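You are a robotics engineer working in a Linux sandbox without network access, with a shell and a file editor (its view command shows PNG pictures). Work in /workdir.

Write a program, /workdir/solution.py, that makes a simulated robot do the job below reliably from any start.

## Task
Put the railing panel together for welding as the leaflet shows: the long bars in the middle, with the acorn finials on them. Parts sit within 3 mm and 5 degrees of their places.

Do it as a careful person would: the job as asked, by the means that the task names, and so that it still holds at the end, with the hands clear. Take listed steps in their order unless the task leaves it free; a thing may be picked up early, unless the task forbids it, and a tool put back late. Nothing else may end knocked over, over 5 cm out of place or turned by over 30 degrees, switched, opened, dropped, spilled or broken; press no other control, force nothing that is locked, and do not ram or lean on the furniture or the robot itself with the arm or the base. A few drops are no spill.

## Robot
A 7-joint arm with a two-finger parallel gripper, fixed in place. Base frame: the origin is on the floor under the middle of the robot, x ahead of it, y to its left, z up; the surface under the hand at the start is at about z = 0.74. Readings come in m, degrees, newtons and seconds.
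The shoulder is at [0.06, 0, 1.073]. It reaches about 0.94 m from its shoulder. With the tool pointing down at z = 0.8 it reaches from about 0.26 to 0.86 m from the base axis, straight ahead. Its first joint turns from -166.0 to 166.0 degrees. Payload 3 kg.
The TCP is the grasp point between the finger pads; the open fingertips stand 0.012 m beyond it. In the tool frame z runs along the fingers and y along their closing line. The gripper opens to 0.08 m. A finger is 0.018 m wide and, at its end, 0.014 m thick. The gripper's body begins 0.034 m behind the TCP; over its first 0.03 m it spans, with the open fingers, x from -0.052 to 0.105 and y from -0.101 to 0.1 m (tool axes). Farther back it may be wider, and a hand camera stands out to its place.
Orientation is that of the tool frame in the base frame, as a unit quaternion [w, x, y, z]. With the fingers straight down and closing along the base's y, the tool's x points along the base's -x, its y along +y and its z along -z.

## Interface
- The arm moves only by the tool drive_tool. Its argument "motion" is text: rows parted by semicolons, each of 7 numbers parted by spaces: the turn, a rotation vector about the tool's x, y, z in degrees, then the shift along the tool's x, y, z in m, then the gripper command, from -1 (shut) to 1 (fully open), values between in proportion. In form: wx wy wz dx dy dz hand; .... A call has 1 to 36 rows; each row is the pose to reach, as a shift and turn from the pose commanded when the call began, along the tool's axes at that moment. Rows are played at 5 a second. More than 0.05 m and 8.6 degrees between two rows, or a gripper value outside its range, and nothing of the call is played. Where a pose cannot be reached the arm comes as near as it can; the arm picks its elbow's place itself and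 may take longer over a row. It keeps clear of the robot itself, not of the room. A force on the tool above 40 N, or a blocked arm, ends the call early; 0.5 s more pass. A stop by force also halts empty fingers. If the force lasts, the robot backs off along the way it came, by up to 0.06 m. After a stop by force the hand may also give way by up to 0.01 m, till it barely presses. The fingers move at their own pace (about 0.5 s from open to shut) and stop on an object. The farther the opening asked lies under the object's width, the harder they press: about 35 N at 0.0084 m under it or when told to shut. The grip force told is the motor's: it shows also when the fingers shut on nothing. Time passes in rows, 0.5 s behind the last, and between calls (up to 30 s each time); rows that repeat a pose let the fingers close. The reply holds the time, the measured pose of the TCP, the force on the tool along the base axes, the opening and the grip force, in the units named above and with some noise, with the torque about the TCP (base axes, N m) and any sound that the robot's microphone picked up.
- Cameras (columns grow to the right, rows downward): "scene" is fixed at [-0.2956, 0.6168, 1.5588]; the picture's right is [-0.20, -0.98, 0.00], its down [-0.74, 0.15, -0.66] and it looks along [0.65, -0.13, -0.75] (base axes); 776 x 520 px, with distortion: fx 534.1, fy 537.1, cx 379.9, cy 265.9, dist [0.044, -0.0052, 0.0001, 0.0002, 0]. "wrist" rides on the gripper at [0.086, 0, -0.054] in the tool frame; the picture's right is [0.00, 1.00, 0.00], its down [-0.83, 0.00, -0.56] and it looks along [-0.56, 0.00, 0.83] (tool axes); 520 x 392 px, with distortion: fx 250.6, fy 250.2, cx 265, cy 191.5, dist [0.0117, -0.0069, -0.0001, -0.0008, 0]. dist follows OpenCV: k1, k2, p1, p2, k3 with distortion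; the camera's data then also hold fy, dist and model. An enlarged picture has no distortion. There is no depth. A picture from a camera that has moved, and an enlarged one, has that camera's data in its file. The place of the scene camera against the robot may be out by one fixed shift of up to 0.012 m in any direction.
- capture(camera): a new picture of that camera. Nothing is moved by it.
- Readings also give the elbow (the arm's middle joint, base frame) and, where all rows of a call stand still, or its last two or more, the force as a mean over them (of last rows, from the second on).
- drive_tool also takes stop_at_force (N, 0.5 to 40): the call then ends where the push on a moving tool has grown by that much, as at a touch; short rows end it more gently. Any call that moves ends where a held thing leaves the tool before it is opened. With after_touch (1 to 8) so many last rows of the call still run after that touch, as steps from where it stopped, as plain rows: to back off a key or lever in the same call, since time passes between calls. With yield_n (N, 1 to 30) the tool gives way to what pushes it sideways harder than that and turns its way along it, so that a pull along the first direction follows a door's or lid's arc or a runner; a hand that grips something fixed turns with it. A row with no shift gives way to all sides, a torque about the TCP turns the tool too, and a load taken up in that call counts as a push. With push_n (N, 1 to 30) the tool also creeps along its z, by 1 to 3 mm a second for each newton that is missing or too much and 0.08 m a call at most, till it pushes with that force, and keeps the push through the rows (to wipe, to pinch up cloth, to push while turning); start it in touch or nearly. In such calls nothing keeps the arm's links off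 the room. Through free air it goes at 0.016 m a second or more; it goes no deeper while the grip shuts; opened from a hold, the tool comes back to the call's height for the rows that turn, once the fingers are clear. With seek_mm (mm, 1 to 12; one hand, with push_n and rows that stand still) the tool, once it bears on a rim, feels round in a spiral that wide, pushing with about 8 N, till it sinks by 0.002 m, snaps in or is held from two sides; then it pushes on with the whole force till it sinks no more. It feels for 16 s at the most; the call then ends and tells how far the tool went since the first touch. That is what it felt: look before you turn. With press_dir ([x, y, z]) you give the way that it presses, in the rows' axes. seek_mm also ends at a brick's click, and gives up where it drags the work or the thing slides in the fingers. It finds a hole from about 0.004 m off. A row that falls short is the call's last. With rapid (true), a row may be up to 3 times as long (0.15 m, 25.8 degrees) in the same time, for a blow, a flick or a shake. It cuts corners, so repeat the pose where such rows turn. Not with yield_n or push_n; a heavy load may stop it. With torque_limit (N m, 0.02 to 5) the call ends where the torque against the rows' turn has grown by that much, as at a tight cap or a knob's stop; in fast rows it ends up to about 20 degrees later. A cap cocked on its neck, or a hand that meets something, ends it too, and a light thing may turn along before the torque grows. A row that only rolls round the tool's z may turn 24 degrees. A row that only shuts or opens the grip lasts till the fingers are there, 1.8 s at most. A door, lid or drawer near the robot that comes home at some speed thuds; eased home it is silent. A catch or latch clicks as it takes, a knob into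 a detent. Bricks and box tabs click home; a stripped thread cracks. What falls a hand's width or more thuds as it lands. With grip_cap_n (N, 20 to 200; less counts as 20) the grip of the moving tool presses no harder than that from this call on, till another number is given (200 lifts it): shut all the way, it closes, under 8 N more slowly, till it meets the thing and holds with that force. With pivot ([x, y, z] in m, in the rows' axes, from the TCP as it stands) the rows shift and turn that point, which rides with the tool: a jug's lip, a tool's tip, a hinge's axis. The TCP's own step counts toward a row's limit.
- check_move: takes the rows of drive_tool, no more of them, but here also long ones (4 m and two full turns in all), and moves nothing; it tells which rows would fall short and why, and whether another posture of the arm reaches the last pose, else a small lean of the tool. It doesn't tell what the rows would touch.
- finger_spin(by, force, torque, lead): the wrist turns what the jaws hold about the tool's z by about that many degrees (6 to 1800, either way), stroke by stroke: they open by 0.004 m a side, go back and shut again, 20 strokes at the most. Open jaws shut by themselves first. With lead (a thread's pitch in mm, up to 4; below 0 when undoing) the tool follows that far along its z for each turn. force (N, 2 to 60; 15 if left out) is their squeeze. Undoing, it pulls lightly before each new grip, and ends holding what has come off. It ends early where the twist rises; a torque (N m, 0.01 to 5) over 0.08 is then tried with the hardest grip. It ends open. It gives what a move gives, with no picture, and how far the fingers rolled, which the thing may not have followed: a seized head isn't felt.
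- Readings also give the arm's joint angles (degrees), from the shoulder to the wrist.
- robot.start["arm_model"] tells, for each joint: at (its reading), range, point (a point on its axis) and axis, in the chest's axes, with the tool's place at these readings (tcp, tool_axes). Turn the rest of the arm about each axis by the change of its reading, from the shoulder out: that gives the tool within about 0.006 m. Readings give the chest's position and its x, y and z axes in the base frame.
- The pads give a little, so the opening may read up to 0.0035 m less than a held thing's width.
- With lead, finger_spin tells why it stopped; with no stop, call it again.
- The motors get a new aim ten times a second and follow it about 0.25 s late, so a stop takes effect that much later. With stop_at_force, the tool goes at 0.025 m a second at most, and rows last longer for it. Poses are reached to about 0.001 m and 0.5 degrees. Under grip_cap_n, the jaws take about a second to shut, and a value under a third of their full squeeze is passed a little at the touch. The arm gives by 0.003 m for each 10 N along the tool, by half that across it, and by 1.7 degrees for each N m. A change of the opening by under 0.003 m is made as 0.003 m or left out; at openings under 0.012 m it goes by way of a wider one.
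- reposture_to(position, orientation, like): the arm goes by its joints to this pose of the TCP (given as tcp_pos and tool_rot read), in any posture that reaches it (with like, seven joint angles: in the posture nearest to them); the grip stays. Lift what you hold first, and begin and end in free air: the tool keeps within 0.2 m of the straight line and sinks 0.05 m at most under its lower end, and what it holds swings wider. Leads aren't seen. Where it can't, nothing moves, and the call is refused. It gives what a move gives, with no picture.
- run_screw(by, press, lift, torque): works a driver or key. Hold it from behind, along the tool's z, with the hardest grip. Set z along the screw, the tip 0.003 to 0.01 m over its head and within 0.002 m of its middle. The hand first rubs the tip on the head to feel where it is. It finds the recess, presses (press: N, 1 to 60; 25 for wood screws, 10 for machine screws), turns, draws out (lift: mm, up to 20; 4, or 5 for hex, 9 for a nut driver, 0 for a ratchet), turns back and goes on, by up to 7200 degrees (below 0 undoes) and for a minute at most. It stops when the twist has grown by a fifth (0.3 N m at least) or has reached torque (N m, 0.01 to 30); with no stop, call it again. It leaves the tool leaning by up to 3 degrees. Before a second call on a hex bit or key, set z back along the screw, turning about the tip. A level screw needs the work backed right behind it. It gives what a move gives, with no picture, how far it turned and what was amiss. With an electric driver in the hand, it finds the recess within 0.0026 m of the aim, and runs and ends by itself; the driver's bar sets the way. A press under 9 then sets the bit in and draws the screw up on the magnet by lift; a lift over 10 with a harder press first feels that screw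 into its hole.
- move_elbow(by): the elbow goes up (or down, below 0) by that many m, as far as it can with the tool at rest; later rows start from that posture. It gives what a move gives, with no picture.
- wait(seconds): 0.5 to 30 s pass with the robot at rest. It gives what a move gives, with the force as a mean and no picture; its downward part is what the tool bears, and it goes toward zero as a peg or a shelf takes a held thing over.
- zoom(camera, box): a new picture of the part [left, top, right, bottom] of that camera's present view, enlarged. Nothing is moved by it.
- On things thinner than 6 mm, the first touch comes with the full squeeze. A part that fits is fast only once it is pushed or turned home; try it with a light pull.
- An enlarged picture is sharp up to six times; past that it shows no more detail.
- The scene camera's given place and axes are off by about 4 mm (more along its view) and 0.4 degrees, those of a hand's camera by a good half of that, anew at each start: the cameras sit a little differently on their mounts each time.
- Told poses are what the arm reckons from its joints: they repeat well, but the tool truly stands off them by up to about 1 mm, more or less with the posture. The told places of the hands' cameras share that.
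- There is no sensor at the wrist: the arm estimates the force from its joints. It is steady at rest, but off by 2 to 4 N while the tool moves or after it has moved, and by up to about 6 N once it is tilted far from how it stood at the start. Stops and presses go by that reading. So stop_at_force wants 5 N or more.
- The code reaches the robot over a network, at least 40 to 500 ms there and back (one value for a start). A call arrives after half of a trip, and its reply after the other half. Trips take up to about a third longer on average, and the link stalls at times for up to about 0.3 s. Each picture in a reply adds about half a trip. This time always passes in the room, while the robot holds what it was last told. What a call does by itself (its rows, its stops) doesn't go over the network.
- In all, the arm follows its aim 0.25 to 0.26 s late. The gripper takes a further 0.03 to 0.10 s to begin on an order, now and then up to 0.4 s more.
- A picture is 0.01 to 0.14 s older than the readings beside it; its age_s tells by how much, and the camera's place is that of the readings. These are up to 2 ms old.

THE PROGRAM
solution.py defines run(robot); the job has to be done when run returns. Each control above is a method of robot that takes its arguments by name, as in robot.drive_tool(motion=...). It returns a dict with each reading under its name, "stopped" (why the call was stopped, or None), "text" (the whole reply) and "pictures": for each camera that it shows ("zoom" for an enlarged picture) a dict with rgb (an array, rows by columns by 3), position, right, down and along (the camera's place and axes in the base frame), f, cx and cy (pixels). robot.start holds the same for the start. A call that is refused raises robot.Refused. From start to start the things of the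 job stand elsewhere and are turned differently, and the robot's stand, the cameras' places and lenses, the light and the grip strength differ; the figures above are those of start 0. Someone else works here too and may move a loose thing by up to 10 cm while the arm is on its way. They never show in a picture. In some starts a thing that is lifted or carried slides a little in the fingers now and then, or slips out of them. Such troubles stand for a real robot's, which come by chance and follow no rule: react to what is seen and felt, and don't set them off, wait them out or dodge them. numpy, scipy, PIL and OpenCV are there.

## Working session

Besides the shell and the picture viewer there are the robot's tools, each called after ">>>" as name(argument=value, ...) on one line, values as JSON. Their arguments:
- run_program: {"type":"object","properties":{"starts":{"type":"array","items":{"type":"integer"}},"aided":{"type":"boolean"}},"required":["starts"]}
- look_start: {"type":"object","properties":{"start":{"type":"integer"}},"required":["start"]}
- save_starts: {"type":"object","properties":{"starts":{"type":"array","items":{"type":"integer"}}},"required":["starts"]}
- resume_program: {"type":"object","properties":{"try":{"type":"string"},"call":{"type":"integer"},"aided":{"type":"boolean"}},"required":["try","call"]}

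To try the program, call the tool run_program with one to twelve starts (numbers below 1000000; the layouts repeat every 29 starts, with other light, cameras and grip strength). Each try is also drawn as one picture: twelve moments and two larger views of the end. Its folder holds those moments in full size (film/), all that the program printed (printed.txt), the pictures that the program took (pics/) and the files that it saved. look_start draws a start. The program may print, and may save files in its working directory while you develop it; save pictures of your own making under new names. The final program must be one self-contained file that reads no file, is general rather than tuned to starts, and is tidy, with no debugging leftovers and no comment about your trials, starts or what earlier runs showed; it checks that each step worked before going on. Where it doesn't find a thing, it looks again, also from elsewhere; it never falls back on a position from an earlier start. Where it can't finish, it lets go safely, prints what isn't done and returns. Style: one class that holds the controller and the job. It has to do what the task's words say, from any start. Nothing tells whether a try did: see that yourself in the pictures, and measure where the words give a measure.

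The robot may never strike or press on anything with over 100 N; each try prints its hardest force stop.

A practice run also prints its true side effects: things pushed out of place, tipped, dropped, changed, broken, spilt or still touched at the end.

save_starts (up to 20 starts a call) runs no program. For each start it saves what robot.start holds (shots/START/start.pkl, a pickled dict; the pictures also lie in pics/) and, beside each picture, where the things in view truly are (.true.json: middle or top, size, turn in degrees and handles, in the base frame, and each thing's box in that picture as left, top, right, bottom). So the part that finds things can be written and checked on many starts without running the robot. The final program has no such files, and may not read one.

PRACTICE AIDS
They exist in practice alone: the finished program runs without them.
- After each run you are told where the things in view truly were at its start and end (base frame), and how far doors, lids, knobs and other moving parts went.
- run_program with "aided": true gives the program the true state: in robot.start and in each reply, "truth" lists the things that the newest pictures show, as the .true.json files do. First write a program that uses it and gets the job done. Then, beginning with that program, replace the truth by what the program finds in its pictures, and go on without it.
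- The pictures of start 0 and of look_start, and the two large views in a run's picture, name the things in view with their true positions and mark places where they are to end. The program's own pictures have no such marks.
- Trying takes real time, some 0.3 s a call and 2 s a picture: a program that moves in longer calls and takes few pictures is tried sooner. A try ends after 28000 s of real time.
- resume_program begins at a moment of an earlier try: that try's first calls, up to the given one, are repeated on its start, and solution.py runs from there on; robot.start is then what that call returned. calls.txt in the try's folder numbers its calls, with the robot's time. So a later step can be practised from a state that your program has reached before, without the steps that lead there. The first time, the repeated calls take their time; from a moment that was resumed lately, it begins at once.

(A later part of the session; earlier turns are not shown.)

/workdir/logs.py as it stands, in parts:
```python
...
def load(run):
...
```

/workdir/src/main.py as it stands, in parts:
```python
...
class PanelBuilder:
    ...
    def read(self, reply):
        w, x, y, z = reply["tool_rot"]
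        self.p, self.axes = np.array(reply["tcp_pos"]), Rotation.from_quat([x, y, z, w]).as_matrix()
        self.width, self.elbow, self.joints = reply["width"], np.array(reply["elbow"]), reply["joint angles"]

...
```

```bash
cd /workdir && sed -n 310,602p src/main.py; cat src/rec.py src/tail.py src/drops.py
```

```text
        while places := [p for p in places if not taken(p, self.obstacles())]:
            places.sort(key=lambda p: np.linalg.norm(p - self.p))
            self.study(places.pop(0))
        self.check_panel()
        for p in sorted(ledges(self.obstacles(), 0.07), key=lambda p: np.linalg.norm((p - mishap)[:2])):
            if any(self.missing(kind) > 0 for kind in self.SMALL_PARTS):
                self.fixtures = [body for body in self.fixtures if body.kind != "unknown" or np.linalg.norm((body.p - p)[:2]) > 0.05]
                self.study(p, on_ledges=True)

    def measure_load(self, views):
        """Measures how the held part sits in the fingers; false if it cannot be made out."""
        views = [Record(**{**vars(view), "usable": view.frame}) for view in views]
        x, y, z = self.axes.T
        covers, (part,) = [views[0].hand, *self.panel()], self.held()
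        best = (None, 0.0)
        for angles, enough in (((0,), 0.75), ((-2, 2, -5, 5), 0.55), ((-9, 9, -14, 14, -20, 20, -30, 30), 0.0)):
            for swivel in (turn(y * np.radians(angle)) for angle in angles):
                guess = slide(moved(part, self.p + swivel @ (part.p - self.p), swivel @ part.axes), views, covers, [x, z], 0.008)[0]
                fitted = fit(guess, views, covers, [(x, 0.002), (z, 0.002), (y, 0.001)], [(y, 3), (x, 1), (z, 0.3)], 0.002)
                best = max(best, fitted, key=lambda pair: pair[1])
            if best[1] > enough:
                break
        part, share = best
        if share > 0.4:
            self.load = moved(part, (part.p - self.p) @ self.axes, self.axes.T @ part.axes)
        return share > 0.4

    def locate(self, place, views):
        """Where pictures show a place, going by the base and by the tips of the bars that guide the part."""
        found, shifts = self.refit_base(views), []
        for k in place.guides:
            bar = thing(BARS[k], self.base.p + self.base.axes @ [HOLES[k], 0, (BAR_FOOT + BAR_TOPS[k]) / 2])
            covers = [body for body in self.panel() if np.linalg.norm(body.p - bar.p) > 0.001] + self.held()
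            tip = slide(tip_of(bar), views, covers, FLAT, 0.004)[0]
            tip, share = fit(tip, views, covers, [(d, 0.003) for d in FLAT] + [(UP, 0.0003)])
            if share > 0.55:
                shifts.append((tip.p - bar.p) * [1, 1, 0])
        if not found and not shifts:
            raise Setback("the base is not where it was")
        seat = self.seat(place)
        return moved(seat, seat.p + np.mean(shifts, axis=0)) if shifts and not (found and place.kind == "ring") else seat

    def misfit(self, place):
        """By how many tolerances pictures show a part off its place, infinite if they don't show it there; and the part."""
        seat = self.seat(place)
        views = self.examine(seat.p, seat.shape.reach + 0.02, self.base)
        covers = [self.base, *(self.seat(other) for other in self.placed if other is not place)]
        turns = [(UP, 5)] if place.kind in ("ring", "rail") else [(d, 1) for d in FLAT]
        guesses = (seat, slide(seat, views, covers, FLAT, 0.008 if place.kind == "ring" else 0.003)[0])
        part, share = best_of(fit(guess, views, covers, [(d, 0.002) for d in FLAT] + [(UP, 0.001)], turns) for guess in guesses)[0]
        return max(np.linalg.norm(part.p - seat.p) / 0.003, turn_between(part.axes, seat.axes) / 5) if share > 0.45 else np.inf, part

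    # Handling

    def pick(self, move):
        """Takes a part, looking at it and at the room around it on the way down."""
        part, (p, axes), others = move.part, move.pick, self.obstacles(without=move.part)
        near = neighbours(part.p, others, 0.15)
        self.opening = gape(move.grip.width)
        just_over = tops([part])[:, 2].max() + 0.007 - lowest(p, axes, finger_boxes(self.opening, self.opening))
        self.travel(p + 0.075 * UP, axes)
        for next_height in (just_over, 0):
            view = self.look()
            seen, share = refind(part, [view], near, 0.012)
            if share < 0.42 or filled(seen, [view], self.table, near)[0] < 0.35:
                if self.setbacks < 4:
                    raise Setback(f"the {part.kind} is not where it was")
                seen = part
            if self.setbacks < 4 and any(np.linalg.norm((q - p)[:2]) < 0.07 for q in strange_places([view], self.table, others + [seen])):
                raise Setback(f"something new lies next to the {part.kind}")
            change = seen.axes @ part.axes.T
            p, axes, part = np.append((seen.p + change @ (p - part.p))[:2], p[2]), change @ axes, seen
            if next_height:
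                self.go((p + 0.07 * UP, axes), (p + next_height * UP, axes), step=0.02)
        if not self.feel(p, axes, 9):
            raise Setback(f"the hand met something on its way to the {part.kind}")
        self.set_opening(0.0)
        if abs(self.width + 0.0005 - move.grip.width) > 0.0045:
            raise Setback(f"the fingers did not close on the {part.kind}")
        self.loose = [other for other in self.loose if other is not move.part]
        self.load = moved(part, -move.grip.p @ move.grip.axes, move.grip.axes.T)
        self.rise(0.035)

    def way_down(self, goal):
        """How to let the held part go at a goal, as it sits in the fingers now; None if the hand has no room."""
        grip = hold(-self.load.p @ self.load.axes, self.load.axes.T, self.width + 0.0005, 0)
        return plan_release(goal, grip, tops(neighbours(goal.body.p, self.obstacles(), 0.45)), self.floor, 40, self.axes)[1]

    def way_in(self, place, seat):
        release = self.way_down(Record(body=seat, fall=place.fall, care=place.care))
        if not release:
            raise Setback(f"the hand has no room to set the {place.kind} in")
        return release

    def beside_panel(self, p, gap):
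        """A point to the side of the panel: on the hand's side, unless the table ends there."""
        across = self.base.axes[:, 1] * np.copysign(gap, (self.p - self.base.p) @ self.base.axes[:, 1])
        return max((p + across, p - across), key=lambda q: min(table_inset(self.table, q), 0.03))

    def line_up(self, place):
        """Brings the held part just over the way into its place; returns how to let it go there."""
        lift, seat = UP * (place.entry + 0.02), self.seat(place)
        release = self.way_in(place, seat)
        if place.kind == "rail":
            self.fly(within_reach(self.beside_panel(release.p + lift + 0.08 * UP, 0.14), release.axes), release.axes)
            seat = self.locate(place, [self.look()])
        elif np.linalg.norm((release.p - self.p)[:2]) > 0.1:
            self.fly(within_reach(self.beside_panel(release.p + lift, 0.09), release.axes), release.axes)
        for _ in range(4):
            self.travel(release.p + lift, release.axes)
            views = [self.look()]
            if place.kind != "rail":
                views.append(self.look(seat.p + lift - UP * (np.abs(seat.axes[2]) @ seat.shape.half), 0.04))
            if not self.measure_load(views):
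                raise Setback(f"the {place.kind} sits askew in the fingers")
            if place.kind != "rail":
                seat = self.locate(place, views)
            release = self.way_in(place, seat)
            if np.linalg.norm(release.p + lift - self.p) < 0.008 and turn_between(self.axes, release.axes) < 4:
                return release
        raise Setback(f"the {place.kind} does not hold still in the fingers")

    def insert(self, place):
        """Lowers the held part into its place as far as the hand has room, and lets it go."""
        for aim in self.AIMS:
            release = self.line_up(place)
            p, axes = release.p + self.base.axes @ [*aim, 0] / 1000, release.axes
            self.go((p + UP * (place.entry + 0.006), axes))
            mouth = self.load.p - axes[2] * (np.abs(place.axes[2]) @ self.load.shape.half)
            miss = (self.p - self.aim[0] + (self.axes - self.aim[1]) @ mouth) * [1, 1, 0]
            self.feel(p - miss + UP * (release.rise or -0.002), axes, 9)
            if place.kind == "rail":
                self.measure_load([self.look()])
            if self.p[2] < p[2] + release.rise + 0.005 and (place.kind != "rail" or abs(self.held()[0].axes[2, 0]) < 0.03):
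                self.let_go()
                return
            self.rise(0.01)
        raise Setback(f"the {place.kind} does not go in")

    def let_go(self):
        self.load = None
        self.set_opening(gape(self.width))
        self.rise(0.03)

    def set_down(self, goal):
        """Puts the held part down on a free spot of the table; false if the hand can't hold it that way."""
        if not (release := self.way_down(goal)):
            return False
        self.travel(release.p + 0.05 * UP, release.axes)
        view = self.look()
        measured = self.measure_load([view])
        things = [q for q in strange_places([view], self.table, self.obstacles() + self.held()) if distance(goal.body, q) < 0.04]
        if not things:
            if not (release := self.way_down(goal)):
                return False
            self.travel(release.p + (0.02 if measured else 0.05) * UP, release.axes)
            self.feel(release.p + UP * (release.rise or -0.002), release.axes, 7)
            if not measured or self.p[2] < release.p[2] + release.rise + 0.006:
                self.let_go()
                self.loose.append(goal.body)
                return True
        self.fixtures += [thing("unknown", q) for q in things or [goal.body.p]]
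        raise Setback(f"the spot for the {self.load.kind} is taken")

    def resting_places(self, part, rests=None, fall=0.003):
        """Goals on free spots of the table, away from the panel, where a part can be taken again with ease."""
        points = tops(self.obstacles(without=part))
        spots = [polar(bearing(self.base.p) + a, r, 0) for a in range(-80, 81, 4) for r in np.arange(0.44, 0.7, 0.03)]
        for rest in rests or steady_rests(part.kind, self.floor):
            for heading in (90, 270, 135, 45, 225, 315, 0, 180)[:1 if stands(rest) else 8]:
                rated = []
                for spot in spots:
                    body = moved(rest, rest.p + spot, turn(UP * np.radians(bearing(spot) + heading)) @ rest.axes)
                    room, ease = comfort(body, points, self.base, self.table)
                    if room > 0.045:
                        rated.append((body, ease - 0.1 * np.linalg.norm(body.p - part.p)))
                if rated:
                    yield Record(body=best_of(rated)[0][0], fall=fall, care=1000)

    def put_aside(self):
        """Empties the hand on a free spot of the table: with the part at rest if that can be, else as it hangs."""
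        for part in self.held():
            hanging = moved(part, UP * (self.floor - (part.shape.skin @ part.axes[2]).min()))
            if not any(map(self.set_down, itertools.chain(self.resting_places(part), self.resting_places(part, [hanging], 0.03)))):
                raise Setback(f"there is no spot to put the {part.kind} down")

    def push_clear(self, part):
        """Slides a part that can't be gripped to where it lies more freely; false if there is no way to."""
        if not (push := plan_push(part, self.obstacles(without=part), self.base, self.table)):
            return False
        self.opening = push.opening
        self.travel(push.p + 0.06 * UP, push.axes)
        if self.feel(push.p, push.axes, 9):
            self.play([(push.p + push.shift, push.axes)], 0.005, stop_at_force=14)
            self.go((self.aim[0] - 0.005 * unit(push.shift), push.axes))
        self.rise(0.05)
        self.set_opening(0.06)
        self.survey()
        return True

    def restage(self, part, good_for=lambda body: True):
        """Moves a part to a spot that serves the purpose better; false if there is no way to."""
        for goal in self.resting_places(part):
            move = plan_move(part, goal, self.obstacles(without=part), self.floor)[1]
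            if move and good_for(goal.body):
                self.pick(move)
                if not self.set_down(goal):
                    self.put_aside()
                return True
        return False

    def plan_for(self, part, place, others):
        return plan_move(part, Record(body=self.seat(place), fall=place.fall, care=place.care), others, self.floor)

    def make_room(self):
        """Before the bars go up, moves the parts that they would keep the hand from."""
        for part in [part for part in self.loose if "bar" not in part.kind and distance(self.base, part.p) < 0.16]:
            step = max(k for k, place in enumerate(SLOTS) if place.kind == part.kind)
            later = [*self.fixtures, self.base, *map(self.seat, SLOTS[:step])]
            if self.plan_for(part, SLOTS[step], later)[0] > 14:
                self.restage(part, lambda body: self.plan_for(body, SLOTS[step], later)[0] <= 14)

    def prepare(self, place):
        """The move that brings a part to a place; a part that lies badly, or another one in its way, is put aside first."""
        for _ in range(5):
            parts = sorted((part for part in self.loose if part.kind == place.kind), key=lambda part: radius_of(part.p))
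            if not parts:
                raise Setback(f"no {place.kind} is to be seen")
            cost, move = np.inf, None
            for part in parts:
                cost, move = min((cost, move), self.plan_for(part, place, self.obstacles(without=part)), key=lambda pair: pair[0])
                if cost < 6:
                    break
            if move:
                return move
            if not any(self.restage(part, lambda body: self.plan_for(body, place, self.obstacles(without=part))[1]) for part in parts):
                in_the_way = [other for part in parts for other in neighbours(part.p, self.loose, 0.04) if other.kind != place.kind]
                if not any(map(self.restage, in_the_way)) and not any(map(self.push_clear, parts)):
                    break
        raise Setback(f"the hand cannot get at the {place.kind}")

    def install(self, place):
        """Brings a part to its place and checks that it sits there; one that sits a little off is set in again."""
        self.unwind()
        if not self.placed:
            self.make_room()
        move = self.prepare(place)
        for _ in range(3):
            self.pick(move)
            self.insert(place)
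            self.placed.append(place)
            misfit, part = self.misfit(place)
            if misfit < 1:
                return
            self.placed.pop()
            if misfit == np.inf:
                raise Setback(f"the {place.kind} is not seen at its place")
            if not (move := self.plan_for(part, place, self.obstacles())[1]):
                break
        print(f"The {place.kind} sits a little off its place.")
        self.placed.append(place)

    def clear_hand(self):
        """Gets the hand away from where a step failed, and empties it."""
        if not self.load:
            self.set_opening(max(self.opening, gape(self.width), 0.04))
        self.rise(0.03)
        self.put_aside()

    def attempt(self, *steps):
        """Takes steps in turn; false if one of them met a setback."""
        try:
            for step in steps:
                step()
        except (Setback, self.robot.Refused) as setback:
            print(f"Setback: {setback}.")
            self.setbacks += 1
            return False
        return True

    def assemble(self):
        while places := self.open_places():
            self.install(places[0])
            self.setbacks = 0

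    def build(self):
        """Does the job, starting over with a fresh look after each setback, and leaves the hand empty and clear."""
        done = self.attempt(self.survey, self.assemble)
        while not done and self.setbacks < 8:
            done = self.attempt(self.clear_hand, self.survey, self.assemble)
        any(self.attempt(self.clear_hand, self.withdraw) for _ in range(3))
        if places := self.open_places():
            print("Not done:", ", ".join(place.kind for place in places))


# ---- development only ----
import pickle, time, traceback
class Recorder:
    def __init__(s, robot):
        s._r = robot; s.start = robot.start; s.Refused = robot.Refused; s.log = []; s.last = robot.start; s.tag = ''; s.truth = {}
        s._keep('start', {}, robot.start)
    def _keep(s, name, k, r):
        pics = {c: {a: b for a, b in p.items() if a != 'rgb'} for c, p in r.get('pictures', {}).items()}
        for c, p in r.get('pictures', {}).items():
            pics[c]['file'] = 'p%03d_%s.png' % (len(s.log), c)
        if 'tcp_pos' in r: s.last = r
        s.log.append(dict(name=name, args=k, tag=s.tag, pics=pics, reply={a: b for a, b in r.items() if a != 'pictures'},
                          tcp=s.last['tcp_pos'], rot=s.last['tool_rot'], width=s.last['width']))
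    def __getattr__(s, name):
        f = getattr(s._r, name)
        def call(**k):
            r = f(**k); s._keep(name, k, r); return r
        return call
    def save(s):
        pickle.dump(s.log, open('log.pkl', 'wb'))
def run(robot):
    robot=Recorder(robot)
    import io,contextlib
    buf=io.StringIO();G=globals();t0=time.time()
    np.set_printoptions(precision=1,suppress=True,linewidth=200)
    def desc(b): return '%s %s z%s h%.0f'%(b.kind,np.round(b.p*1e3,1),np.round(b.axes[:,2],2).tolist(),heading_of(b.axes[:,0]))
    def note(*a): print('[%d %.0fs]'%(len(robot.log)-1,robot.last['time_s']),*a)
    G['note']=note
    def hook(owner,name,before=None,after=None):
        if owner and not hasattr(owner,name): return
        f=getattr(owner,name) if owner else G[name]
        def g(*a,**k):
            old=robot.tag
            if owner and name in TAGS: robot.tag=name
            c=before(*a,**k) if before else None
            try: r=f(*a,**k)
            finally: robot.tag=old
            if after: after(r,c,*a,**k)
            return r
        if owner: setattr(owner,name,g)
        else: G[name]=g
    TAGS=('sweep','calibrate','study','find_bars','pick','line_up','insert','set_down','misfit','clear_hand','push_clear','find_lying','unwind')
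    P=PanelBuilder;S=Record(share=None,shares=[],merits=[])
    def keep(r,c,*a,**k): S.share=round(r[1],2);S.shares.append(S.share)
    hook(None,'fit',after=keep)
    hook(None,'identify',after=lambda r,c,*a:S.merits.append(round(r[1],2)))
    for n in ('sweep','find_bars','clear_hand','insert','unwind'): hook(P,n)
    hook(P,'calibrate',after=lambda r,c,s:note('mount',s.mount*1e3,desc(s.base)))
    def surveyed(r,c,s):
        note('survey', 'cpu %.0f'%time.process_time(),'missing',{k:s.missing(k) for k in HOLDS if s.missing(k)},[b.kind for b in s.fixtures],desc(s.base))
        print('     ','; '.join('%s%s %.0f %.0f'%(b.kind[:5],'' if (abs(b.axes[2,2])>.9)!=(b.kind=='ring') else '(toppled)',*b.p[:2]*1e3) for b in s.loose))
    hook(P,'survey',after=surveyed)
    hook(P,'study',before=lambda s,p,**k:(S.merits.clear(),list(s.loose+s.fixtures))[1],after=lambda r,c,s,p,**k:note('study',p*1e3,k or '',[desc(b) for b in s.loose+s.fixtures if not any(b is o for o in c)],S.merits))
    hook(P,'install',before=lambda s,p:note('=====',p.kind,round(p.centre[0],3)))
    hook(P,'pick',before=lambda s,m:(S.shares.clear(),note('pick',desc(m.part),'att',attitude(m.pick[1]),'grip',m.grip.p*1e3,'rel',attitude(m.release.axes),m.release.margin,round(m.release.rise,3))),after=lambda r,c,s,m:note('  gripped',s.width,S.shares))
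    hook(P,'measure_load',before=lambda s,v:(S.shares.clear(),s.load)[1],after=lambda r,c,s,v:note('  load',(s.load.p-c.p)*1e3,np.degrees(turn_vector(s.load.axes@c.axes.T)),r,max(S.shares)))
    hook(P,'locate',before=lambda s,*a:(S.shares.clear(),s.base)[1],after=lambda r,c,s,p,v:note('  base',(s.base.p-c.p)*1e3,'%.2f'%wrap(heading_of(s.base.axes[:,0])-heading_of(c.axes[:,0])),'tips',(r.p-s.seat(p).p)*1e3,S.shares))
    hook(P,'line_up',after=lambda r,c,s,p:note('  release',attitude(r.axes),r.margin,round(r.rise,4)))
    hook(P,'feel',after=lambda r,c,s,p,*a:note('  feel',r,(s.p-p)*1e3,robot.last['ft_force']))
    def fitted(r,c,s,p,*a):
        seat=s.seat(p);note('  misfit',p.kind,round(r[0],2),S.shares[-2:],(r[1].p-seat.p)@s.base.axes*1e3,np.degrees(turn_vector(r[1].axes@seat.axes.T))@s.base.axes)
    hook(P,'misfit',after=fitted)
    hook(P,'set_down',before=lambda s,g:note('set down',desc(g.body)))
    def played(r,c,s,*a,**k):
        if not r and 'stop_at_force' not in k: note('  STOP',robot.last['stopped'],robot.last['joint angles'],robot.last['ft_force'])
    hook(P,'play',after=played)
    hook(P,'push_clear',before=lambda s,p:note('push',desc(p)))
    hook(None,'plan_push',after=lambda r,c,*a:note('  plan',r and (r.p*1e3,attitude(r.axes),r.shift*1e3)))
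    hook(P,'find_lying',before=lambda s,*a:S.shares.clear(),after=lambda r,c,s,k,v:note('lying',k,r and desc(s.loose[-1]),S.shares))
    hook(P,'withdraw',before=lambda s:note('withdraw',s.joints))
    def looked(r,c,s,*a,**k): robot.log[-1]['world']=dict(mount=s.mount,things=[(b.kind,b.p,b.axes) for b in s.obstacles()],load=s.load and (s.load.kind,s.load.p,s.load.axes),floor=s.floor,white=s.table and s.table.white)
    hook(P,'look',after=looked)
    with contextlib.redirect_stdout(buf):
        try: (G.get('job') or (lambda r:PanelBuilder(r).build()))(robot)
        except Exception: traceback.print_exc(file=buf)
        note('end real %.0f cpu %.0f'%(time.time()-t0,time.process_time()))
    open('out.txt','w').write(buf.getvalue()); robot.save()
    print('\n'.join(l for l in buf.getvalue().split('\n') if l.startswith(('Setback','Not done','The ')) or 'Error' in l)[-600:])


def job(robot):
    """dev: opens the gripper at random moments of a carry"""
    rng=np.random.default_rng(int(abs(robot.start['tcp_pos'][0]*1e4+robot.start['tcp_pos'][1]*1e7+robot.start['pictures']['wrist']['f']*1e3))+SEED)
    B=PanelBuilder(robot);inner=robot._r
    st=Record(rows=0,at=None,load=False,done={})
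    class Wrap:
        def __getattr__(s,n): return getattr(inner,n)
        def drive_tool(s,motion,**k):
            rows=[r.split() for r in motion.split(';')]
            if B.load and not st.load:
                kind=B.load.kind;st.rows=0;st.at=None
                if st.done.get(kind,0)<1 and rng.random()<DROP.get(kind,0): st.at=int(rng.integers(4,34))
            st.load=bool(B.load)
            if B.load and st.at is not None and 'stop_at_force' not in k:
                if st.rows+len(rows)>st.at:
                    j=st.at-st.rows;kind=B.load.kind;st.done[kind]=st.done.get(kind,0)+1;st.at=None
                    rows=(rows+[list(rows[-1]) for _ in range(3)])[:min(j+3,36)]
                    for r in rows[j:]: r[6]='%.3f'%min((B.width+0.008)/0.04-1,1)
                    inner.drive_tool(motion='; '.join(' '.join(r) for r in rows))
                    r=inner.drive_tool(motion='0 0 0 0 0 0 %s'%rows[-1][6]);r['stopped']='the held thing left the tool'
                    note('DROP',kind,robot.tag,np.array(r['tcp_pos'])*1e3);return r
                st.rows+=len(rows)
            return inner.drive_tool(motion=motion,**k)
    robot._r=Wrap()
    B.build()
SEED=0
DROP={'long bar':.3,'short bar':.3,'sleeve':.3,'rail':.6,'ring':.5,'ball finial':.6,'acorn finial':.6}
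```

```bash
cd /workdir && cat t16.py ed.py tr.sh dv.py show.py; nproc; free -g
```

```text
from dv import *
exec(open('/workdir/src/main.py').read())
def builder(run,i):
    L=load('runs/'+run)
    while 'world' not in L[i]: i+=1
    w=L[i]['world'];B=object.__new__(PanelBuilder);T=[thing(*t) for t in w['things']]
    B.floor=w['floor'];B.mount=w['mount'];B.load=None;B.p=np.array(L[i]['tcp']);B.axes=rot_of({'tool_rot':L[i]['rot']});B.setbacks=0
    B.base=[t for t in T if t.kind=='base'][0];B.fixtures=[t for t in T if t.kind in('leaflet','tray','rack','unknown')]
    B.placed=[s for s in SLOTS if any(t.kind==s.kind and np.linalg.norm(t.p-B.seat(s).p)<1e-5 for t in T)]
    B.loose=[t for t in T if t.kind in HOLDS and not any(np.linalg.norm(t.p-B.seat(s).p)<1e-5 for s in B.placed)]
    V=[wview(l) for l in L[:14] if l['name']=='zoom' and l['tag']=='sweep'];B.table=find_table(V,B.floor);find_leaflet(V,B.table);B.L=L
    return B
def desc(b): return '%s %s z%s h%.0f'%(b.kind,np.round(b.p*1e3,1),np.round(b.axes[:,2],2).tolist(),heading_of(b.axes[:,0]))
def mdesc(c,m): return (round(c,1),m and ('pick',attitude(m.pick[1]).round(),'grip',(m.grip.p*1e3).round(1),'rel',attitude(m.release.axes).round(),m.release.margin,round(m.release.rise*1e3)))
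if __name__=='__main__':
    B=builder('010_start33',772);place=B.open_places()[0]
    for part in [p for p in B.loose if p.kind=='ball finial']:
        print(desc(part));oth=B.obstacles(without=part);pts=tops(oth)
        print([(round(attitude(g.axes)[1]),round(plan_pick(part,g,pts,B.floor,40)[0],1)) for g in HOLDS[part.kind] if abs(g.p[2])<.1 and plan_pick(part,g,pts,B.floor,40)[1]])
        for goal in B.resting_places(part):
            t=time.time();print('  ',desc(goal.body),mdesc(*plan_move(part,goal,oth,B.floor)),mdesc(*B.plan_for(goal.body,place,oth)),round(time.time()-t,1))
def sub(f,a,b,n=1):
    s=open('/workdir/src/'+f).read(); assert s.count(a)>=1,(f,a); open('/workdir/src/'+f,'w').write(s.replace(a,b) if n==0 else s.replace(a,b,n))
def swap(f,name,new,indent='    '):
    """replace a def (method if indent) by new text"""
    import re
    s=open('/workdir/src/'+f).read()
    a=s.index('\n'+indent+'def '+name+'(')+1
    m=re.search(r'\n\n'+(indent+r'(def |# )' if indent else r'\n\S'),s[a:])
    b=a+m.start()+1 if m else len(s)
    open('/workdir/src/'+f,'w').write(s[:a]+new.lstrip('\n')+s[b:])
#!/bin/bash
# tr.sh run from to : trace lines between call numbers
awk -v a=${2:-0} -v b=${3:-99999} '{ if (match($0,/^\[[0-9]+/)) n=substr($0,2,RLENGTH-1)+0; if (n>=a && n<=b) print }' runs/$1/out.txt | sed -E 's/ +/ /g; s/\[ /[/g; s/ z\[0.0, 0.0, 1.0\] h0//g' | cut -c1-${W:-230}
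from vt import *
def wview(l):
    w=l['world'];return mkview(l,w['mount'])
def wthings(l):
    w=l['world'];T=[thing(*t) for t in w['things']]
    if w['load']:
        k,p,a=w['load'];R=rot_of({'tool_rot':l['rot']});T.append(thing(k,np.array(l['tcp'])+R@p,R@a))
    return T
def shot(l,k=1,over=True):
    v=wview(l);T=wthings(l)
    im=draw(v,[t for t in T if np.linalg.norm(t.p-v.eye)<0.6] if over else [],T,k=k) if over else cv2.resize(v.rgb[:,:,::-1],None,fx=k,fy=k,interpolation=cv2.INTER_CUBIC)
    cv2.putText(im,'%d %s'%(l['i'],l['tag']),(4,14),0,0.5,(0,255,255),1);return im
if __name__=='__main__':
    ims=[]
    for a in sys.argv[3:]:
        run,ids=a.split(':');L=load('runs/'+run)
        for i in ids.split(','):
            over=not i.endswith('r');i=int(i.rstrip('r'))
            while L[i]['name']!='zoom': i-=1
            ims.append(shot(L[i],1,over))
    mont(ims,'v/'+sys.argv[1],int(sys.argv[2]),520)
import sys; from logs import *
L=load(sys.argv[1])
for i in range(int(sys.argv[2]),int(sys.argv[3])+1):
    l=L[i];r=l['reply'];a=dict(l['args']);m=a.pop('motion',None)
    if l['name']=='zoom': print(i,'zoom',a['box']);continue
    rows=m.split(';') if m else []
    print(i,l['name'],l['tag'],a,len(rows),rows[-1] if rows else '','\n    ',r.get('time_s'),r.get('tcp_pos'),r.get('ft_force'),r.get('width'),r.get('stopped'))
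2
               total        used        free      shared  buff/cache   available
Mem:               3           0           3           0           0           3
Swap:              0           0           0
```

```bash
cd /workdir && ls runs | tr '\n' ' '; ls runs/010_start30; cat runs/010_start30/printed.txt | tail -20; cat logs.py vt.py mont.py; grep -c . runs/010_start36/calls.txt; head -5 runs/010_start36/calls.txt
```

```text
002_start0 003_start0 004_start14 005_start14 006_start14 007_start0 007_start1 007_start10 007_start13 007_start3 007_start6 007_start7 007_start9 008_start0 008_start1 008_start3 009_start0 009_start1 009_start2 009_start3 009_start4 009_start5 010_start29 010_start30 010_start31 010_start32 010_start33 010_start34 010_start35 010_start36 calls.txt
film
film.png
log.pkl
out.txt
pics
printed.txt
solution.py
Setback: the short bar slipped out of the fingers.
Setback: the sleeve slipped out of the fingers.
Setback: the ring slipped out of the fingers.
Setback: no ring is to be seen.
Setback: no ring is to be seen.
Setback: no ring is to be seen.
Setback: no ring is to be seen.
Setback: no ring is to be seen.
Setback: no ring is to be seen.
Setback: no ring is to be seen.
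Setback: no ring is to be seen.
Not done: ring, rail, ball finial, ball finial, acorn finial, acorn finial
import pickle,glob,cv2,numpy as np,os
def load(run):
    if not os.path.isdir(run): run=glob.glob('runs/%03d_*'%int(run))[0]
    L=pickle.load(open(run+'/log.pkl','rb'))
    files=sorted(glob.glob(run+'/pics/*.png'),key=lambda f:(int(os.path.basename(f).split('_')[0]),f));k=0
    for i,l in enumerate(L):
        l['i']=i;l['run']=run
        for c in sorted(l['pics']):
            if k<len(files): l['pics'][c]['file']=files[k]
            k+=1
    return L
def pic(l,c=None):
    p=dict(l['pics'][c or sorted(l['pics'])[-1]]);p['rgb']=cv2.imread(p['file'])[:,:,::-1].copy();return p
def bgr(l,label=True):
    im=pic(l)['rgb'][:,:,::-1].copy()
    if label: cv2.putText(im,'%d %s'%(l['i'],l['tag']),(4,14),0,0.5,(0,255,255),1)
    return im
import sys
for f in ('geo','shapes','body','vision','detect','plan'): exec(open(f'/workdir/src/{f}.py').read())
from logs import *; from mont import mont
from lib0 import rot_of
NAMES={'railing base':'base','short round bar':'short bar','long round bar':'long bar','spacer sleeve':'sleeve','ball finial':'ball finial','acorn finial':'acorn finial','drilled rail':'rail','tube ring':'ring'}
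def from_truth(t):
    k=NAMES[t['name']];p=np.array(t['centre']);R=turn(UP*np.radians(t['yaw']))
    if k=='ring': R=R@turn([np.pi/2,0,0])
    if k=='base': p[2]=0.74
    if k in('sleeve','ball finial','acorn finial','rail') and p[2]<0.77: p[2]=0.74+SHAPES[k].half[2]
    return thing(k,p,R)
def mkview(l,cal=np.zeros(6)):
    return wrist_view(pic(l),cal,np.array(l['tcp']),rot_of({'tool_rot':l['rot']}),l['width'])
def draw(v,bodies,others=(),k=2,im=None,col=(0,255,0)):
    if im is None:
        im=v.rgb[:,:,::-1].copy();im[v.usable<.5]=im[v.usable<.5]*[1,1,.6];im=cv2.resize(im,None,fx=k,fy=k,interpolation=cv2.INTER_CUBIC)
    for b in bodies:
        P,N=outline(b,v,[o for o in others if o is not b])
        for u in project(v,P)[0]:
            if abs(u).max()<3000: cv2.circle(im,tuple(((u+.5)*k*16-8).astype(int)),14,col,-1,cv2.LINE_AA,4)
    return im
X_,Y_=np.eye(3)[:2]
import pickle,time
np.set_printoptions(precision=2,suppress=True,linewidth=180)
CAL=pickle.load(open('/workdir/cal.pkl','rb'))
def survey_views(st,tags=('survey',),cal=True):
    L=load(f'runs/007_start{st}')
    T={}
    for l in L:
        for t in l['reply'].get('truth',[]): T[(t['name'],tuple(np.round(t['centre'],2)))]=t
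    return [mkview(l,CAL[st][0] if cal else np.zeros(6)) for l in L if l['pics'] and l['tag'] in tags],[from_truth(t) for t in T.values()]
def onplane(v,u,z):
    d=v.axes@[*((np.array(u)-v.centre)/v.f),1];return v.eye+d*(z-v.eye[2])/d[2]
import sys, cv2, numpy as np
def mont(files,out,cols=2,w=None):
    ims=[cv2.imread(f) if isinstance(f,str) else f for f in files]
    if w: ims=[cv2.resize(i,(w,int(i.shape[0]*w/i.shape[1])),interpolation=cv2.INTER_AREA if w<i.shape[1] else cv2.INTER_CUBIC) for i in ims]
    H=max(i.shape[0] for i in ims);W=max(i.shape[1] for i in ims)
    rows=(len(ims)+cols-1)//cols
    o=np.zeros((rows*H,cols*W,3),np.uint8)
    for k,i in enumerate(ims): o[k//cols*H:k//cols*H+i.shape[0],k%cols*W:k%cols*W+i.shape[1]]=i
    cv2.imwrite(out,o)
if __name__=='__main__':
    mont(sys.argv[4:],sys.argv[1],int(sys.argv[2]),int(sys.argv[3]) or None)
625
1 5.2 s drive_tool
2 5.2 s zoom
3 8.1 s drive_tool
4 8.2 s zoom
5 11.0 s drive_tool
```

```bash
cd /workdir && W=200 ./tr.sh 010_start34 0 9999 | grep -v study | head -150
```

```text
[24 45s] mount [-0.3 0.3 -1.5 -2.6 1.9 -0.7] base [276.6 425.8 738.2] z[0.0, 0.0, 1.0] h135
[32 70s] lying rail rail [561.4 198. 745.8] z[0.0, 0.0, 1.0] h25 [0.83, 0.77, 0.77]
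[36 76s] lying rail rail [538.7 337.7 745.7] z[0.0, 0.0, 1.0] h38 [0.79, 0.81, 0.81]
[80 151s] survey cpu 25 missing {} ['leaflet', 'tray', 'rack'] base [277.3 425.4 738.8] z[0.0, 0.0, 1.0] h135
 short 57 629; long 92 664; short 127 699; long 163 735; rail 561 198; rail 539 338; ball 481 493; sleev 387 626; sleev 264 737; acorn 291 585; sleev 109 529; ring 222 330; sleev 366 542; ball 358 672
[80 151s] ===== long bar -0.033
[80 151s] pick long bar [92.4 664.2 833. ] att [0. 0. -0.] grip [0. 0. 76.] rel [0.2 0. -0. ] 0.012 0
[85 169s] feel True [0.2 0.8 0.1] [-0.4, -0.5, 1.5]
[87 171s] gripped 0.0158 [0.66, 0.66, 0.68, 0.68]
[91 177s] load [-1.4 0.3 1.1] [-0.3 0.5 0. ] True 0.83
[91 177s] base [-0.9 0.3 -0.2] 0.00 tips [0. 0. 0.] [0.89]
[91 177s] release [0.2 -0.5 0.3] 0.012 0
[93 181s] feel True [-0.2 0.8 1.8] [-0.5, -1.7, 7.1]
[99 192s] misfit long bar 0.12 [0.8, 0.8] [0.1 -0. 0.3] [0.2 -0.2 -0. ]
[99 192s] ===== long bar 0.033
[99 192s] pick long bar [162.7 734.8 833. ] att [0. 0. -0.] grip [0. 0. 76.] rel [0.2 0. -0. ] 0.012 0
[105 205s] feel True [0. -0.1 0.4] [-1.0, -0.1, 0.3]
[107 207s] gripped 0.0158 [0.68, 0.68, 0.71, 0.71]
[111 212s] load [-2.5 -0.2 1.3] [-0.1 0.5 -0. ] True 0.8
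[111 212s] base [-0.1 0.3 -0.1] 0.08 tips [0. 0. 0.] [0.86]
[111 212s] release [0.3 -0.5 0.1] 0.012 0
[113 217s] feel True [-0. 0.8 2.1] [0.8, -2.0, 4.3]
[119 228s] misfit long bar 0.26 [0.72, 0.72] [-0.7 0.1 0.3] [0.3 -0.3 0. ]
[119 228s] ===== short bar -0.099
[119 228s] pick short bar [57. 628.9 819. ] att [0. 0. -0.] grip [0. 0. 62.] rel [0.3 0. -0. ] 0.012 0
[125 240s] feel True [0.5 -0.1 -0.4] [0.4, 0.8, 2.9]
[127 242s] gripped 0.0156 [0.68, 0.68, 0.69, 0.69]
[132 251s] load [-2. 0.2 0.4] [-0.1 0.1 0. ] True 0.78
[132 251s] base [-0.1 -0.5 -0.5] -0.05 tips [0. 0. 0.] [0.79]
[132 251s] release [0.3 -0.1 0.1] 0.012 0
[134 255s] feel True [-0.2 0.6 2.7] [-3.7, -1.8, 6.4]
[140 267s] misfit short bar 0.37 [0.77, 0.66] [-0.3 -0.3 1. ] [-0.4 0.1 -0. ]
[140 267s] ===== short bar 0.099
[140 267s] pick short bar [127.3 699.5 819. ] att [0. 0. -0.] grip [0. 0. 62.] rel [0.3 0. -0. ] 0.012 0
[145 277s] feel True [-0.3 0.2 0.3] [-0.2, -0.4, 1.7]
[147 280s] gripped 0.0156 [0.71, 0.71, 0.7, 0.7]
[152 285s] load [-1.4 0.3 1.5] [-0.3 0.5 -0. ] True 0.81
[152 285s] base [0.1 0.6 -0.1] -0.01 tips [0. 0. 0.] [0.87]
[152 285s] release [0.3 -0.5 0.3] 0.012 0
[154 290s] feel False [-0.1 -0.2 2.1] [0.8, -1.0, 1.8]
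[160 298s] misfit short bar 0.33 [0.7, 0.68] [0.2 0.2 1. ] [0.6 -0.1 -0. ]
[160 298s] ===== sleeve -0.099
[160 298s] pick sleeve [109. 529. 751.3] att [15. 0. -0.] grip [0. 0. 4.] rel [0.3 0. -0. ] 0.012 0.085
[167 310s] feel True [0. 0.5 0.3] [0.0, -2.2, 2.0]
[169 312s] gripped 0.0239 [0.79, 0.79, 0.64, 0.64]
[174 320s] load [-0.5 0. 1.4] [-0.1 1.3 -0. ] True 0.69
[174 320s] base [0.1 -0.3 -0.2] -0.05 tips [-1.3 0.2 0. ] [0.78, 0.71]
[174 320s] release [0.2 -1.3 0.1] 0.012 0.0843
[176 326s] feel True [-0.4 0.1 0.2] [-0.2, -0.8, 1.3]
[182 336s] misfit sleeve 0.32 [0.63, 0.63] [0.2 0.4 0.9] [-0.1 0.1 0. ]
[182 336s] ===== sleeve -0.033
[182 336s] pick sleeve [366.5 542.3 751.4] att [210. 15. -0.] grip [0. 0. 4.] rel [210.2 15. -0. ] 0.012 0.119
[188 346s] feel True [0.3 0.1 0.4] [-1.3, 0.3, 1.1]
[190 349s] gripped 0.0245 [0.81, 0.81, 0.81, 0.81]
[194 353s] load [0.9 -0.5 0.2] [-0.1 -0.6 0. ] True 0.68
[194 353s] base [0.1 -0.7 0. ] -0.00 tips [0.6 1.1 0. ] [0.76, 0.67]
[197 358s] load [-0.4 -0.2 -0.2] [0.2 -0.5 -0. ] True 0.69
[197 358s] base [0.1 -0.2 0.4] 0.10 tips [0.3 1.2 0. ] [0.72, 0.68]
[197 358s] release [225.3 16.1 -0.1] 0.012 0.1225
[199 363s] feel True [-0.4 0.2 0.2] [-1.1, -1.7, 1.8]
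[205 370s] misfit sleeve 0.06 [0.66, 0.66] [0. -0.2 0.1] [-0.1 -0.2 0. ]
[205 370s] ===== sleeve 0.033
[205 370s] pick sleeve [387.3 625.8 750.7] att [270. 0. -0.] grip [0. 0. 7.] rel [-89.7 0. -0. ] 0.012 0.11
[211 381s] feel True [0.3 0.5 0.4] [-1.0, -0.2, 1.2]
[213 383s] gripped 0.0245 [0.82, 0.83, 0.82, 0.82]
[217 388s] load [1.2 -0.5 -0.4] [0.3 -0.1 -0. ] True 0.76
[217 388s] base [0.3 0.4 0.1] -0.04 tips [-0.3 1.4 0. ] [0.76, 0.74]
[217 388s] release [-89.8 0.1 -0.3] 0.012 0.111
[219 394s] feel True [0.5 0. -0.1] [0.2, -0.1, 0.7]
[225 402s] misfit sleeve 0.2 [0.72, 0.72] [0.2 0.6 0.2] [-0.1 -0.2 -0. ]
[225 402s] ===== sleeve 0.099
[225 402s] pick sleeve [263.5 737.4 750.6] att [0. 0. -0.] grip [0. 0. 4.] rel [0.3 0. -0. ] 0.012 0.085
[231 414s] feel True [0. -0.2 -0.1] [-0.2, -0.6, 0.2]
[233 417s] gripped 0.0245 [0.79, 0.79, 0.68, 0.7]
[238 423s] load [1.2 0.2 -0.9] [-0.5 -0.5 0. ] True 0.65
[238 423s] base [-0.2 0.5 -0.1] 0.01 tips [-1.3 0.4 0. ] [0.85, 0.68]
[238 423s] release [0.3 0.5 0.5] 0.012 0.0865
[240 428s] feel True [0.3 0.1 0.1] [0.0, 0.3, 0.1]
[246 437s] misfit sleeve 0.24 [0.58, 0.64] [-0.4 -0.3 0.5] [0.2 0.2 -0. ]
[246 437s] ===== rail 0.0
[246 437s] pick rail [561.4 198. 745.8] z[0.0, 0.0, 1.0] h25 att [205.2 0. -0. ] grip [0. 0. 6.5] rel [-44.7 0. -0. ] 0.006 0.084
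[253 450s] feel True [0.1 0. 0.2] [-1.8, -2.6, 3.9]
[255 454s] gripped 0.0298 [0.66, 0.66, 0.68, 0.68]
[255 454s] DROP rail line_up [543.9 268.8 806.9]
Setback: the rail slipped out of the fingers.
[278 509s] lying rail rail [561.4 201.9 745.9] z[0.0, 0.0, 1.0] h27 [0.83, 0.8, 0.8]
[278 509s] survey cpu 62 missing {} ['leaflet', 'tray', 'rack'] base [277.1 425.1 738.4] z[0.0, 0.0, 1.0] h135
 rail 539 338; ball 481 493; acorn 291 585; ring 222 330; ball 358 672; acorn 486 570; ring 803 299; ring 485 42; rail 561 202
[278 509s] ===== rail 0.0
[278 509s] pick rail [561.4 201.9 745.9] z[0.0, 0.0, 1.0] h27 att [207.1 0. -0. ] grip [0. 0. 6.5] rel [-44.8 0. -0. ] 0.006 0.083
[284 519s] feel True [0.7 0.5 0.4] [-0.1, 1.7, 0.4]
[286 522s] gripped 0.0298 [0.67, 0.67, 0.68, 0.68]
[288 527s] base [-0.1 0.4 -0.2] -0.02 tips [-0.3 0.9 0. ] [0.82, 0.77, 0.73, 0.76, 0.7]
[290 530s] load [0.3 -0.2 4.5] [0. -0.1 -0.1] True 0.91
[290 530s] release [-44.9 0.1 -0. ] 0.012 0.0865
[292 534s] feel True [0.1 -0.1 -0.3] [1.1, 0.9, -0.4]
[293 534s] load [0.4 -0.1 -0.1] [-0.1 -0.1 0.1] True 0.85
[299 544s] misfit rail 0.53 [0.81, 0.81] [1.4 0.7 0. ] [0. 0. 0.2]
[299 544s] ===== ring 0.0
[299 544s] pick ring [485.1 41.9 762.5] z[0.02, 1.0, 0.0] h89 att [179. 10. -0.] grip [-13. -29.5 0. ] rel [-44.8 -10. 0. ] 0.003 0.013
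[305 565s] feel True [0.3 0.3 -0.5] [-0.8, 1.1, 0.7]
[307 568s] gripped 0.0198 [0.98, 0.98, 0.94, 0.94]
[307 568s] DROP ring line_up [389.2 259.3 872.4]
Setback: the ring slipped out of the fingers.
[326 614s] survey cpu 82 missing {} ['leaflet', 'tray', 'rack'] base [276.9 425.2 738.3] z[0.0, 0.0, 1.0] h135
 rail 539 338; ball 481 493; acorn 291 585; ring 222 330; ball 358 672; acorn 486 570; ring 803 299; ring 416 200
[326 614s] ===== ring 0.0
[326 614s] pick ring [416.1 200.2 762.1] z[-0.78, 0.63, 0.0] h141 att [231.3 10. -0. ] grip [-13. -29.5 0. ] rel [-44.8 -10. 0. ] 0.003 0.013
[332 632s] feel True [0.1 -0. 0. ] [0.1, 0.3, 0.1]
[334 634s] gripped 0.0198 [0.95, 0.95, 0.92, 0.92]
[339 642s] load [1.2 0.1 -0. ] [-0.9 0.2 0.1] True 0.86
[339 642s] base [-0.4 0.9 -0.2] 0.03 tips [0. 0. 0.] [0.74, 0.64, 0.0]
[339 642s] release [-44.9 -10.2 0.9] 0.0015 0.0102
[341 650s] feel True [-0.1 0.1 -0.4] [0.1, 0.6, 0.8]
[347 660s] misfit ring 0.21 [0.68, 0.68] [0.6 0. 0.3] [-0. 0. -0.2]
[347 660s] ===== ring -0.066
[347 660s] pick ring [802.5 299.2 762.4] z[-0.87, 0.49, 0.0] h151 att [240.5 -5. -0. ] grip [13. -29. 0.] rel [135.2 15. -0. ] 0.003 0.003
[353 677s] feel True [0.2 0.2 -0. ] [-0.2, 0.0, 0.4]
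[355 680s] gripped 0.0198 [0.93, 0.91, 0.92, 0.92]
[359 688s] load [-2. 0.1 2.1] [-0.2 -0. -0. ] True 0.8
[359 688s] base [0.4 -0.5 -0.1] 0.04 tips [0. 0. 0.] [0.65, 0.0, 0.61]
[359 688s] release [135.3 15. 0.2] 0.003 0
[361 696s] feel True [0.2 0.4 -0.2] [-0.9, -1.1, 0.7]
[367 706s] misfit ring 0.5 [0.65, 0.65] [1.2 -0.7 0.5] [-0. -0. 0.4]
[367 706s] ===== ring 0.066
[367 706s] pick ring [222. 330.4 762.7] z[0.04, 1.0, 0.0] h88 att [-2.1 30. 0. ] grip [-13. -29.5 0. ] rel [-44.8 5. 0. ] 0.003 0.003
[373 720s] feel True [-0.3 0.1 0.1] [-0.8, 0.1, -0.5]
[375 723s] gripped 0.0198 [0.82, 0.82, 0.84, 0.84]
[379 730s] load [-0.2 0.1 2.3] [-0.3 0.4 0. ] True 0.93
[379 730s] base [-0.5 0.4 -0.2] 0.01 tips [0. 0. 0.] [0.74, 0.64, 0.0]
[379 730s] release [-44.7 4.6 0.3] 0.003 0.0001
[381 738s] feel False [0.2 0.2 0.5] [0.9, -0.2, 4.0]
[388 749s] misfit ring 0.55 [0.67, 0.67] [-0.6 -1.3 0.8] [-0. 0. -0.1]
[388 749s] ===== rail 0.0
[388 749s] pick rail [538.7 337.7 745.7] z[0.0, 0.0, 1.0] h38 att [217.8 0. -0. ] grip [0. 0. 6.5] rel [-44.8 0. -0. ] 0.003 0.009
[395 763s] feel True [0.1 0.1 0.2] [-0.8, -0.7, 1.1]
[397 766s] gripped 0.0298 [0.84, 0.84, 0.84, 0.84]
[399 771s] base [-0.2 -0.1 0.4] -0.01 tips [0.1 0.3 0. ] [0.83, 0.79, 0.79, 0.78, 0.73]
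[401 774s] load [-0.2 -0.2 0. ] [0.1 -0.3 -0.1] True 0.82
[401 774s] release [-44.8 0.3 -0.1] 0.003 0.0087
[403 779s] feel True [-0.1 -0.3 -0.3] [1.5, 0.2, -0.8]
[404 779s] load [0. 0. 0.5] [-0.1 0.2 -0. ] True 0.9
[410 789s] misfit rail 0.21 [0.84, 0.84] [0.3 -0.1 0.5] [0. 0. 0.2]
[410 789s] ===== ball finial -0.099
[410 789s] pick ball finial [480.6 493.3 761.6] att [210. 0. -0.] grip [-0. -0. -5.5] rel [180.2 0. -0. ] 0.012 0
[416 799s] feel True [0.2 0.8 0.3] [1.2, 0.8, 1.0]
[418 802s] gripped 0.0234 [0.82, 0.82, 0.85, 0.85]
[422 806s] load [0.5 -0.4 3.6] [-0.6 -2. -0. ] True 0.82
[422 806s] base [0.4 -0.4 -0.2] 0.04 tips [0.3 0.2 0. ] [0.82, 0.83]
[422 806s] release [180.3 2. 0.6] 0.012 0
```

```bash
cd /workdir && cat > t17.py <<'E'
from logs import *
import re,sys
for run in sorted(glob.glob(sys.argv[1])):
    L=pickle.load(open(run+'/log.pkl','rb'));out=open(run+'/out.txt').read().split('\n')
    rel=[];kind=None
    for l in out:
        m=re.match(r'\[(\d+) ',l)
        if '=====' in l: kind=l.split('===== ')[1].rsplit(' ',1)[0]
        if m and ' release ' in l: last=(int(m[1]),kind,float(l.split()[-1]))
        if m and 'misfit' in l and kind in('sleeve','rail') and last[1]==kind:
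            s=[ (i,re.findall(r'[Ss]ound[^\n]*',L[i]['reply'].get('text',''))) for i in range(last[0],int(m[1]))]
            s=[x for i,x in s if x]
            rel.append('%s %d%s'%(kind[:2],last[2]*1e3,'T' if s else ''))
    print(run,' | '.join(rel))
E
python t17.py 'runs/0[01][90]_*'
```

```text
runs/009_start0 sl 84 | sl 114 | sl 114 | sl 92 | ra 87
runs/009_start1 sl 86 | sl 119 | sl 115 | sl 85 | ra 87
runs/009_start2 sl 86 | sl 119 | sl 115
runs/009_start3 sl 84 | sl 113 | sl 114 | sl 84 | ra 87 | ra 2
runs/009_start4 sl 86 | sl 114 | sl 113 | sl 86 | ra 87 | ra 4
runs/009_start5 sl 95 | sl 124 | sl 111 | sl 87 | ra 82
runs/010_start29 
runs/010_start30 sl 87 | sl 114 | sl 112 | sl 63 | ra 82
runs/010_start31 
runs/010_start32 sl 86 | sl 113 | sl 114 | sl 87 | ra 87
runs/010_start33 sl 86 | sl 114 | sl 115 | sl 75 | ra 85 | ra 8
runs/010_start34 sl 84 | sl 122 | sl 111 | sl 86 | ra 86 | ra 8
runs/010_start35 
runs/010_start36 sl 88 | sl 119 | sl 114 | sl 73 | ra 83
```

```bash
cd /workdir && python - <<'E'
from logs import *
import re
for run in sorted(glob.glob('runs/009_*'))+sorted(glob.glob('runs/010_*')):
    L=pickle.load(open(run+'/log.pkl','rb'))
    o=[]
    for i,l in enumerate(L):
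        t=l['reply'].get('text','')
        if re.search('thud|click|sound|heard',t): o.append((i,l['tag'],round(l['tcp'][2],3),[x for x in t.split('\n') if re.search('thud|click|sound|heard',x)]))
    print(run,[(a,b,c) for a,b,c,d in o], o[:1] and o[0][3])
print(L[5]['reply'].keys())
E
```

```text
runs/009_start0 [(187, 'insert', 0.906), (208, 'insert', 0.907), (228, 'insert', 0.884), (249, 'insert', 0.907), (392, 'sweep', 1.071)] ['heard: thud']
runs/009_start1 [(222, 'insert', 0.912), (242, 'insert', 0.908), (262, 'insert', 0.88)] ['heard: thud']
runs/009_start2 [(210, 'insert', 0.91), (230, 'insert', 0.906)] ['heard: thud']
runs/009_start3 [(189, 'insert', 0.905), (209, 'insert', 0.906)] ['heard: thud']
runs/009_start4 [(168, 'insert', 0.879), (189, 'insert', 0.908), (209, 'insert', 0.907), (251, 'insert', 0.908)] ['heard: thud']
runs/009_start5 [(194, 'insert', 0.914), (214, 'insert', 0.906), (253, 'line_up', 0.965)] ['heard: thud']
runs/010_start29 [] []
runs/010_start30 [(240, 'insert', 0.877), (288, 'insert', 0.905), (309, 'insert', 0.905)] ['heard: thud']
runs/010_start31 [] []
runs/010_start32 [(342, 'insert', 0.904), (394, 'insert', 0.904)] ['heard: thud']
runs/010_start33 [(367, 'insert', 0.876), (389, 'insert', 0.905), (474, 'insert', 0.913)] ['heard: thud']
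runs/010_start34 [(200, 'insert', 0.913), (241, 'insert', 0.876)] ['heard: thud']
runs/010_start35 [] []
runs/010_start36 [(305, 'insert', 0.911), (326, 'insert', 0.906)] ['heard: thud']
dict_keys(['stopped', 'text', 'time_s', 'tcp_pos', 'tool_rot', 'ft_force', 'torque', 'width', 'finger_force', 'joint angles', 'elbow', "joints allow a turn about the tool's z of", 'chest position', 'chest axes'])
```

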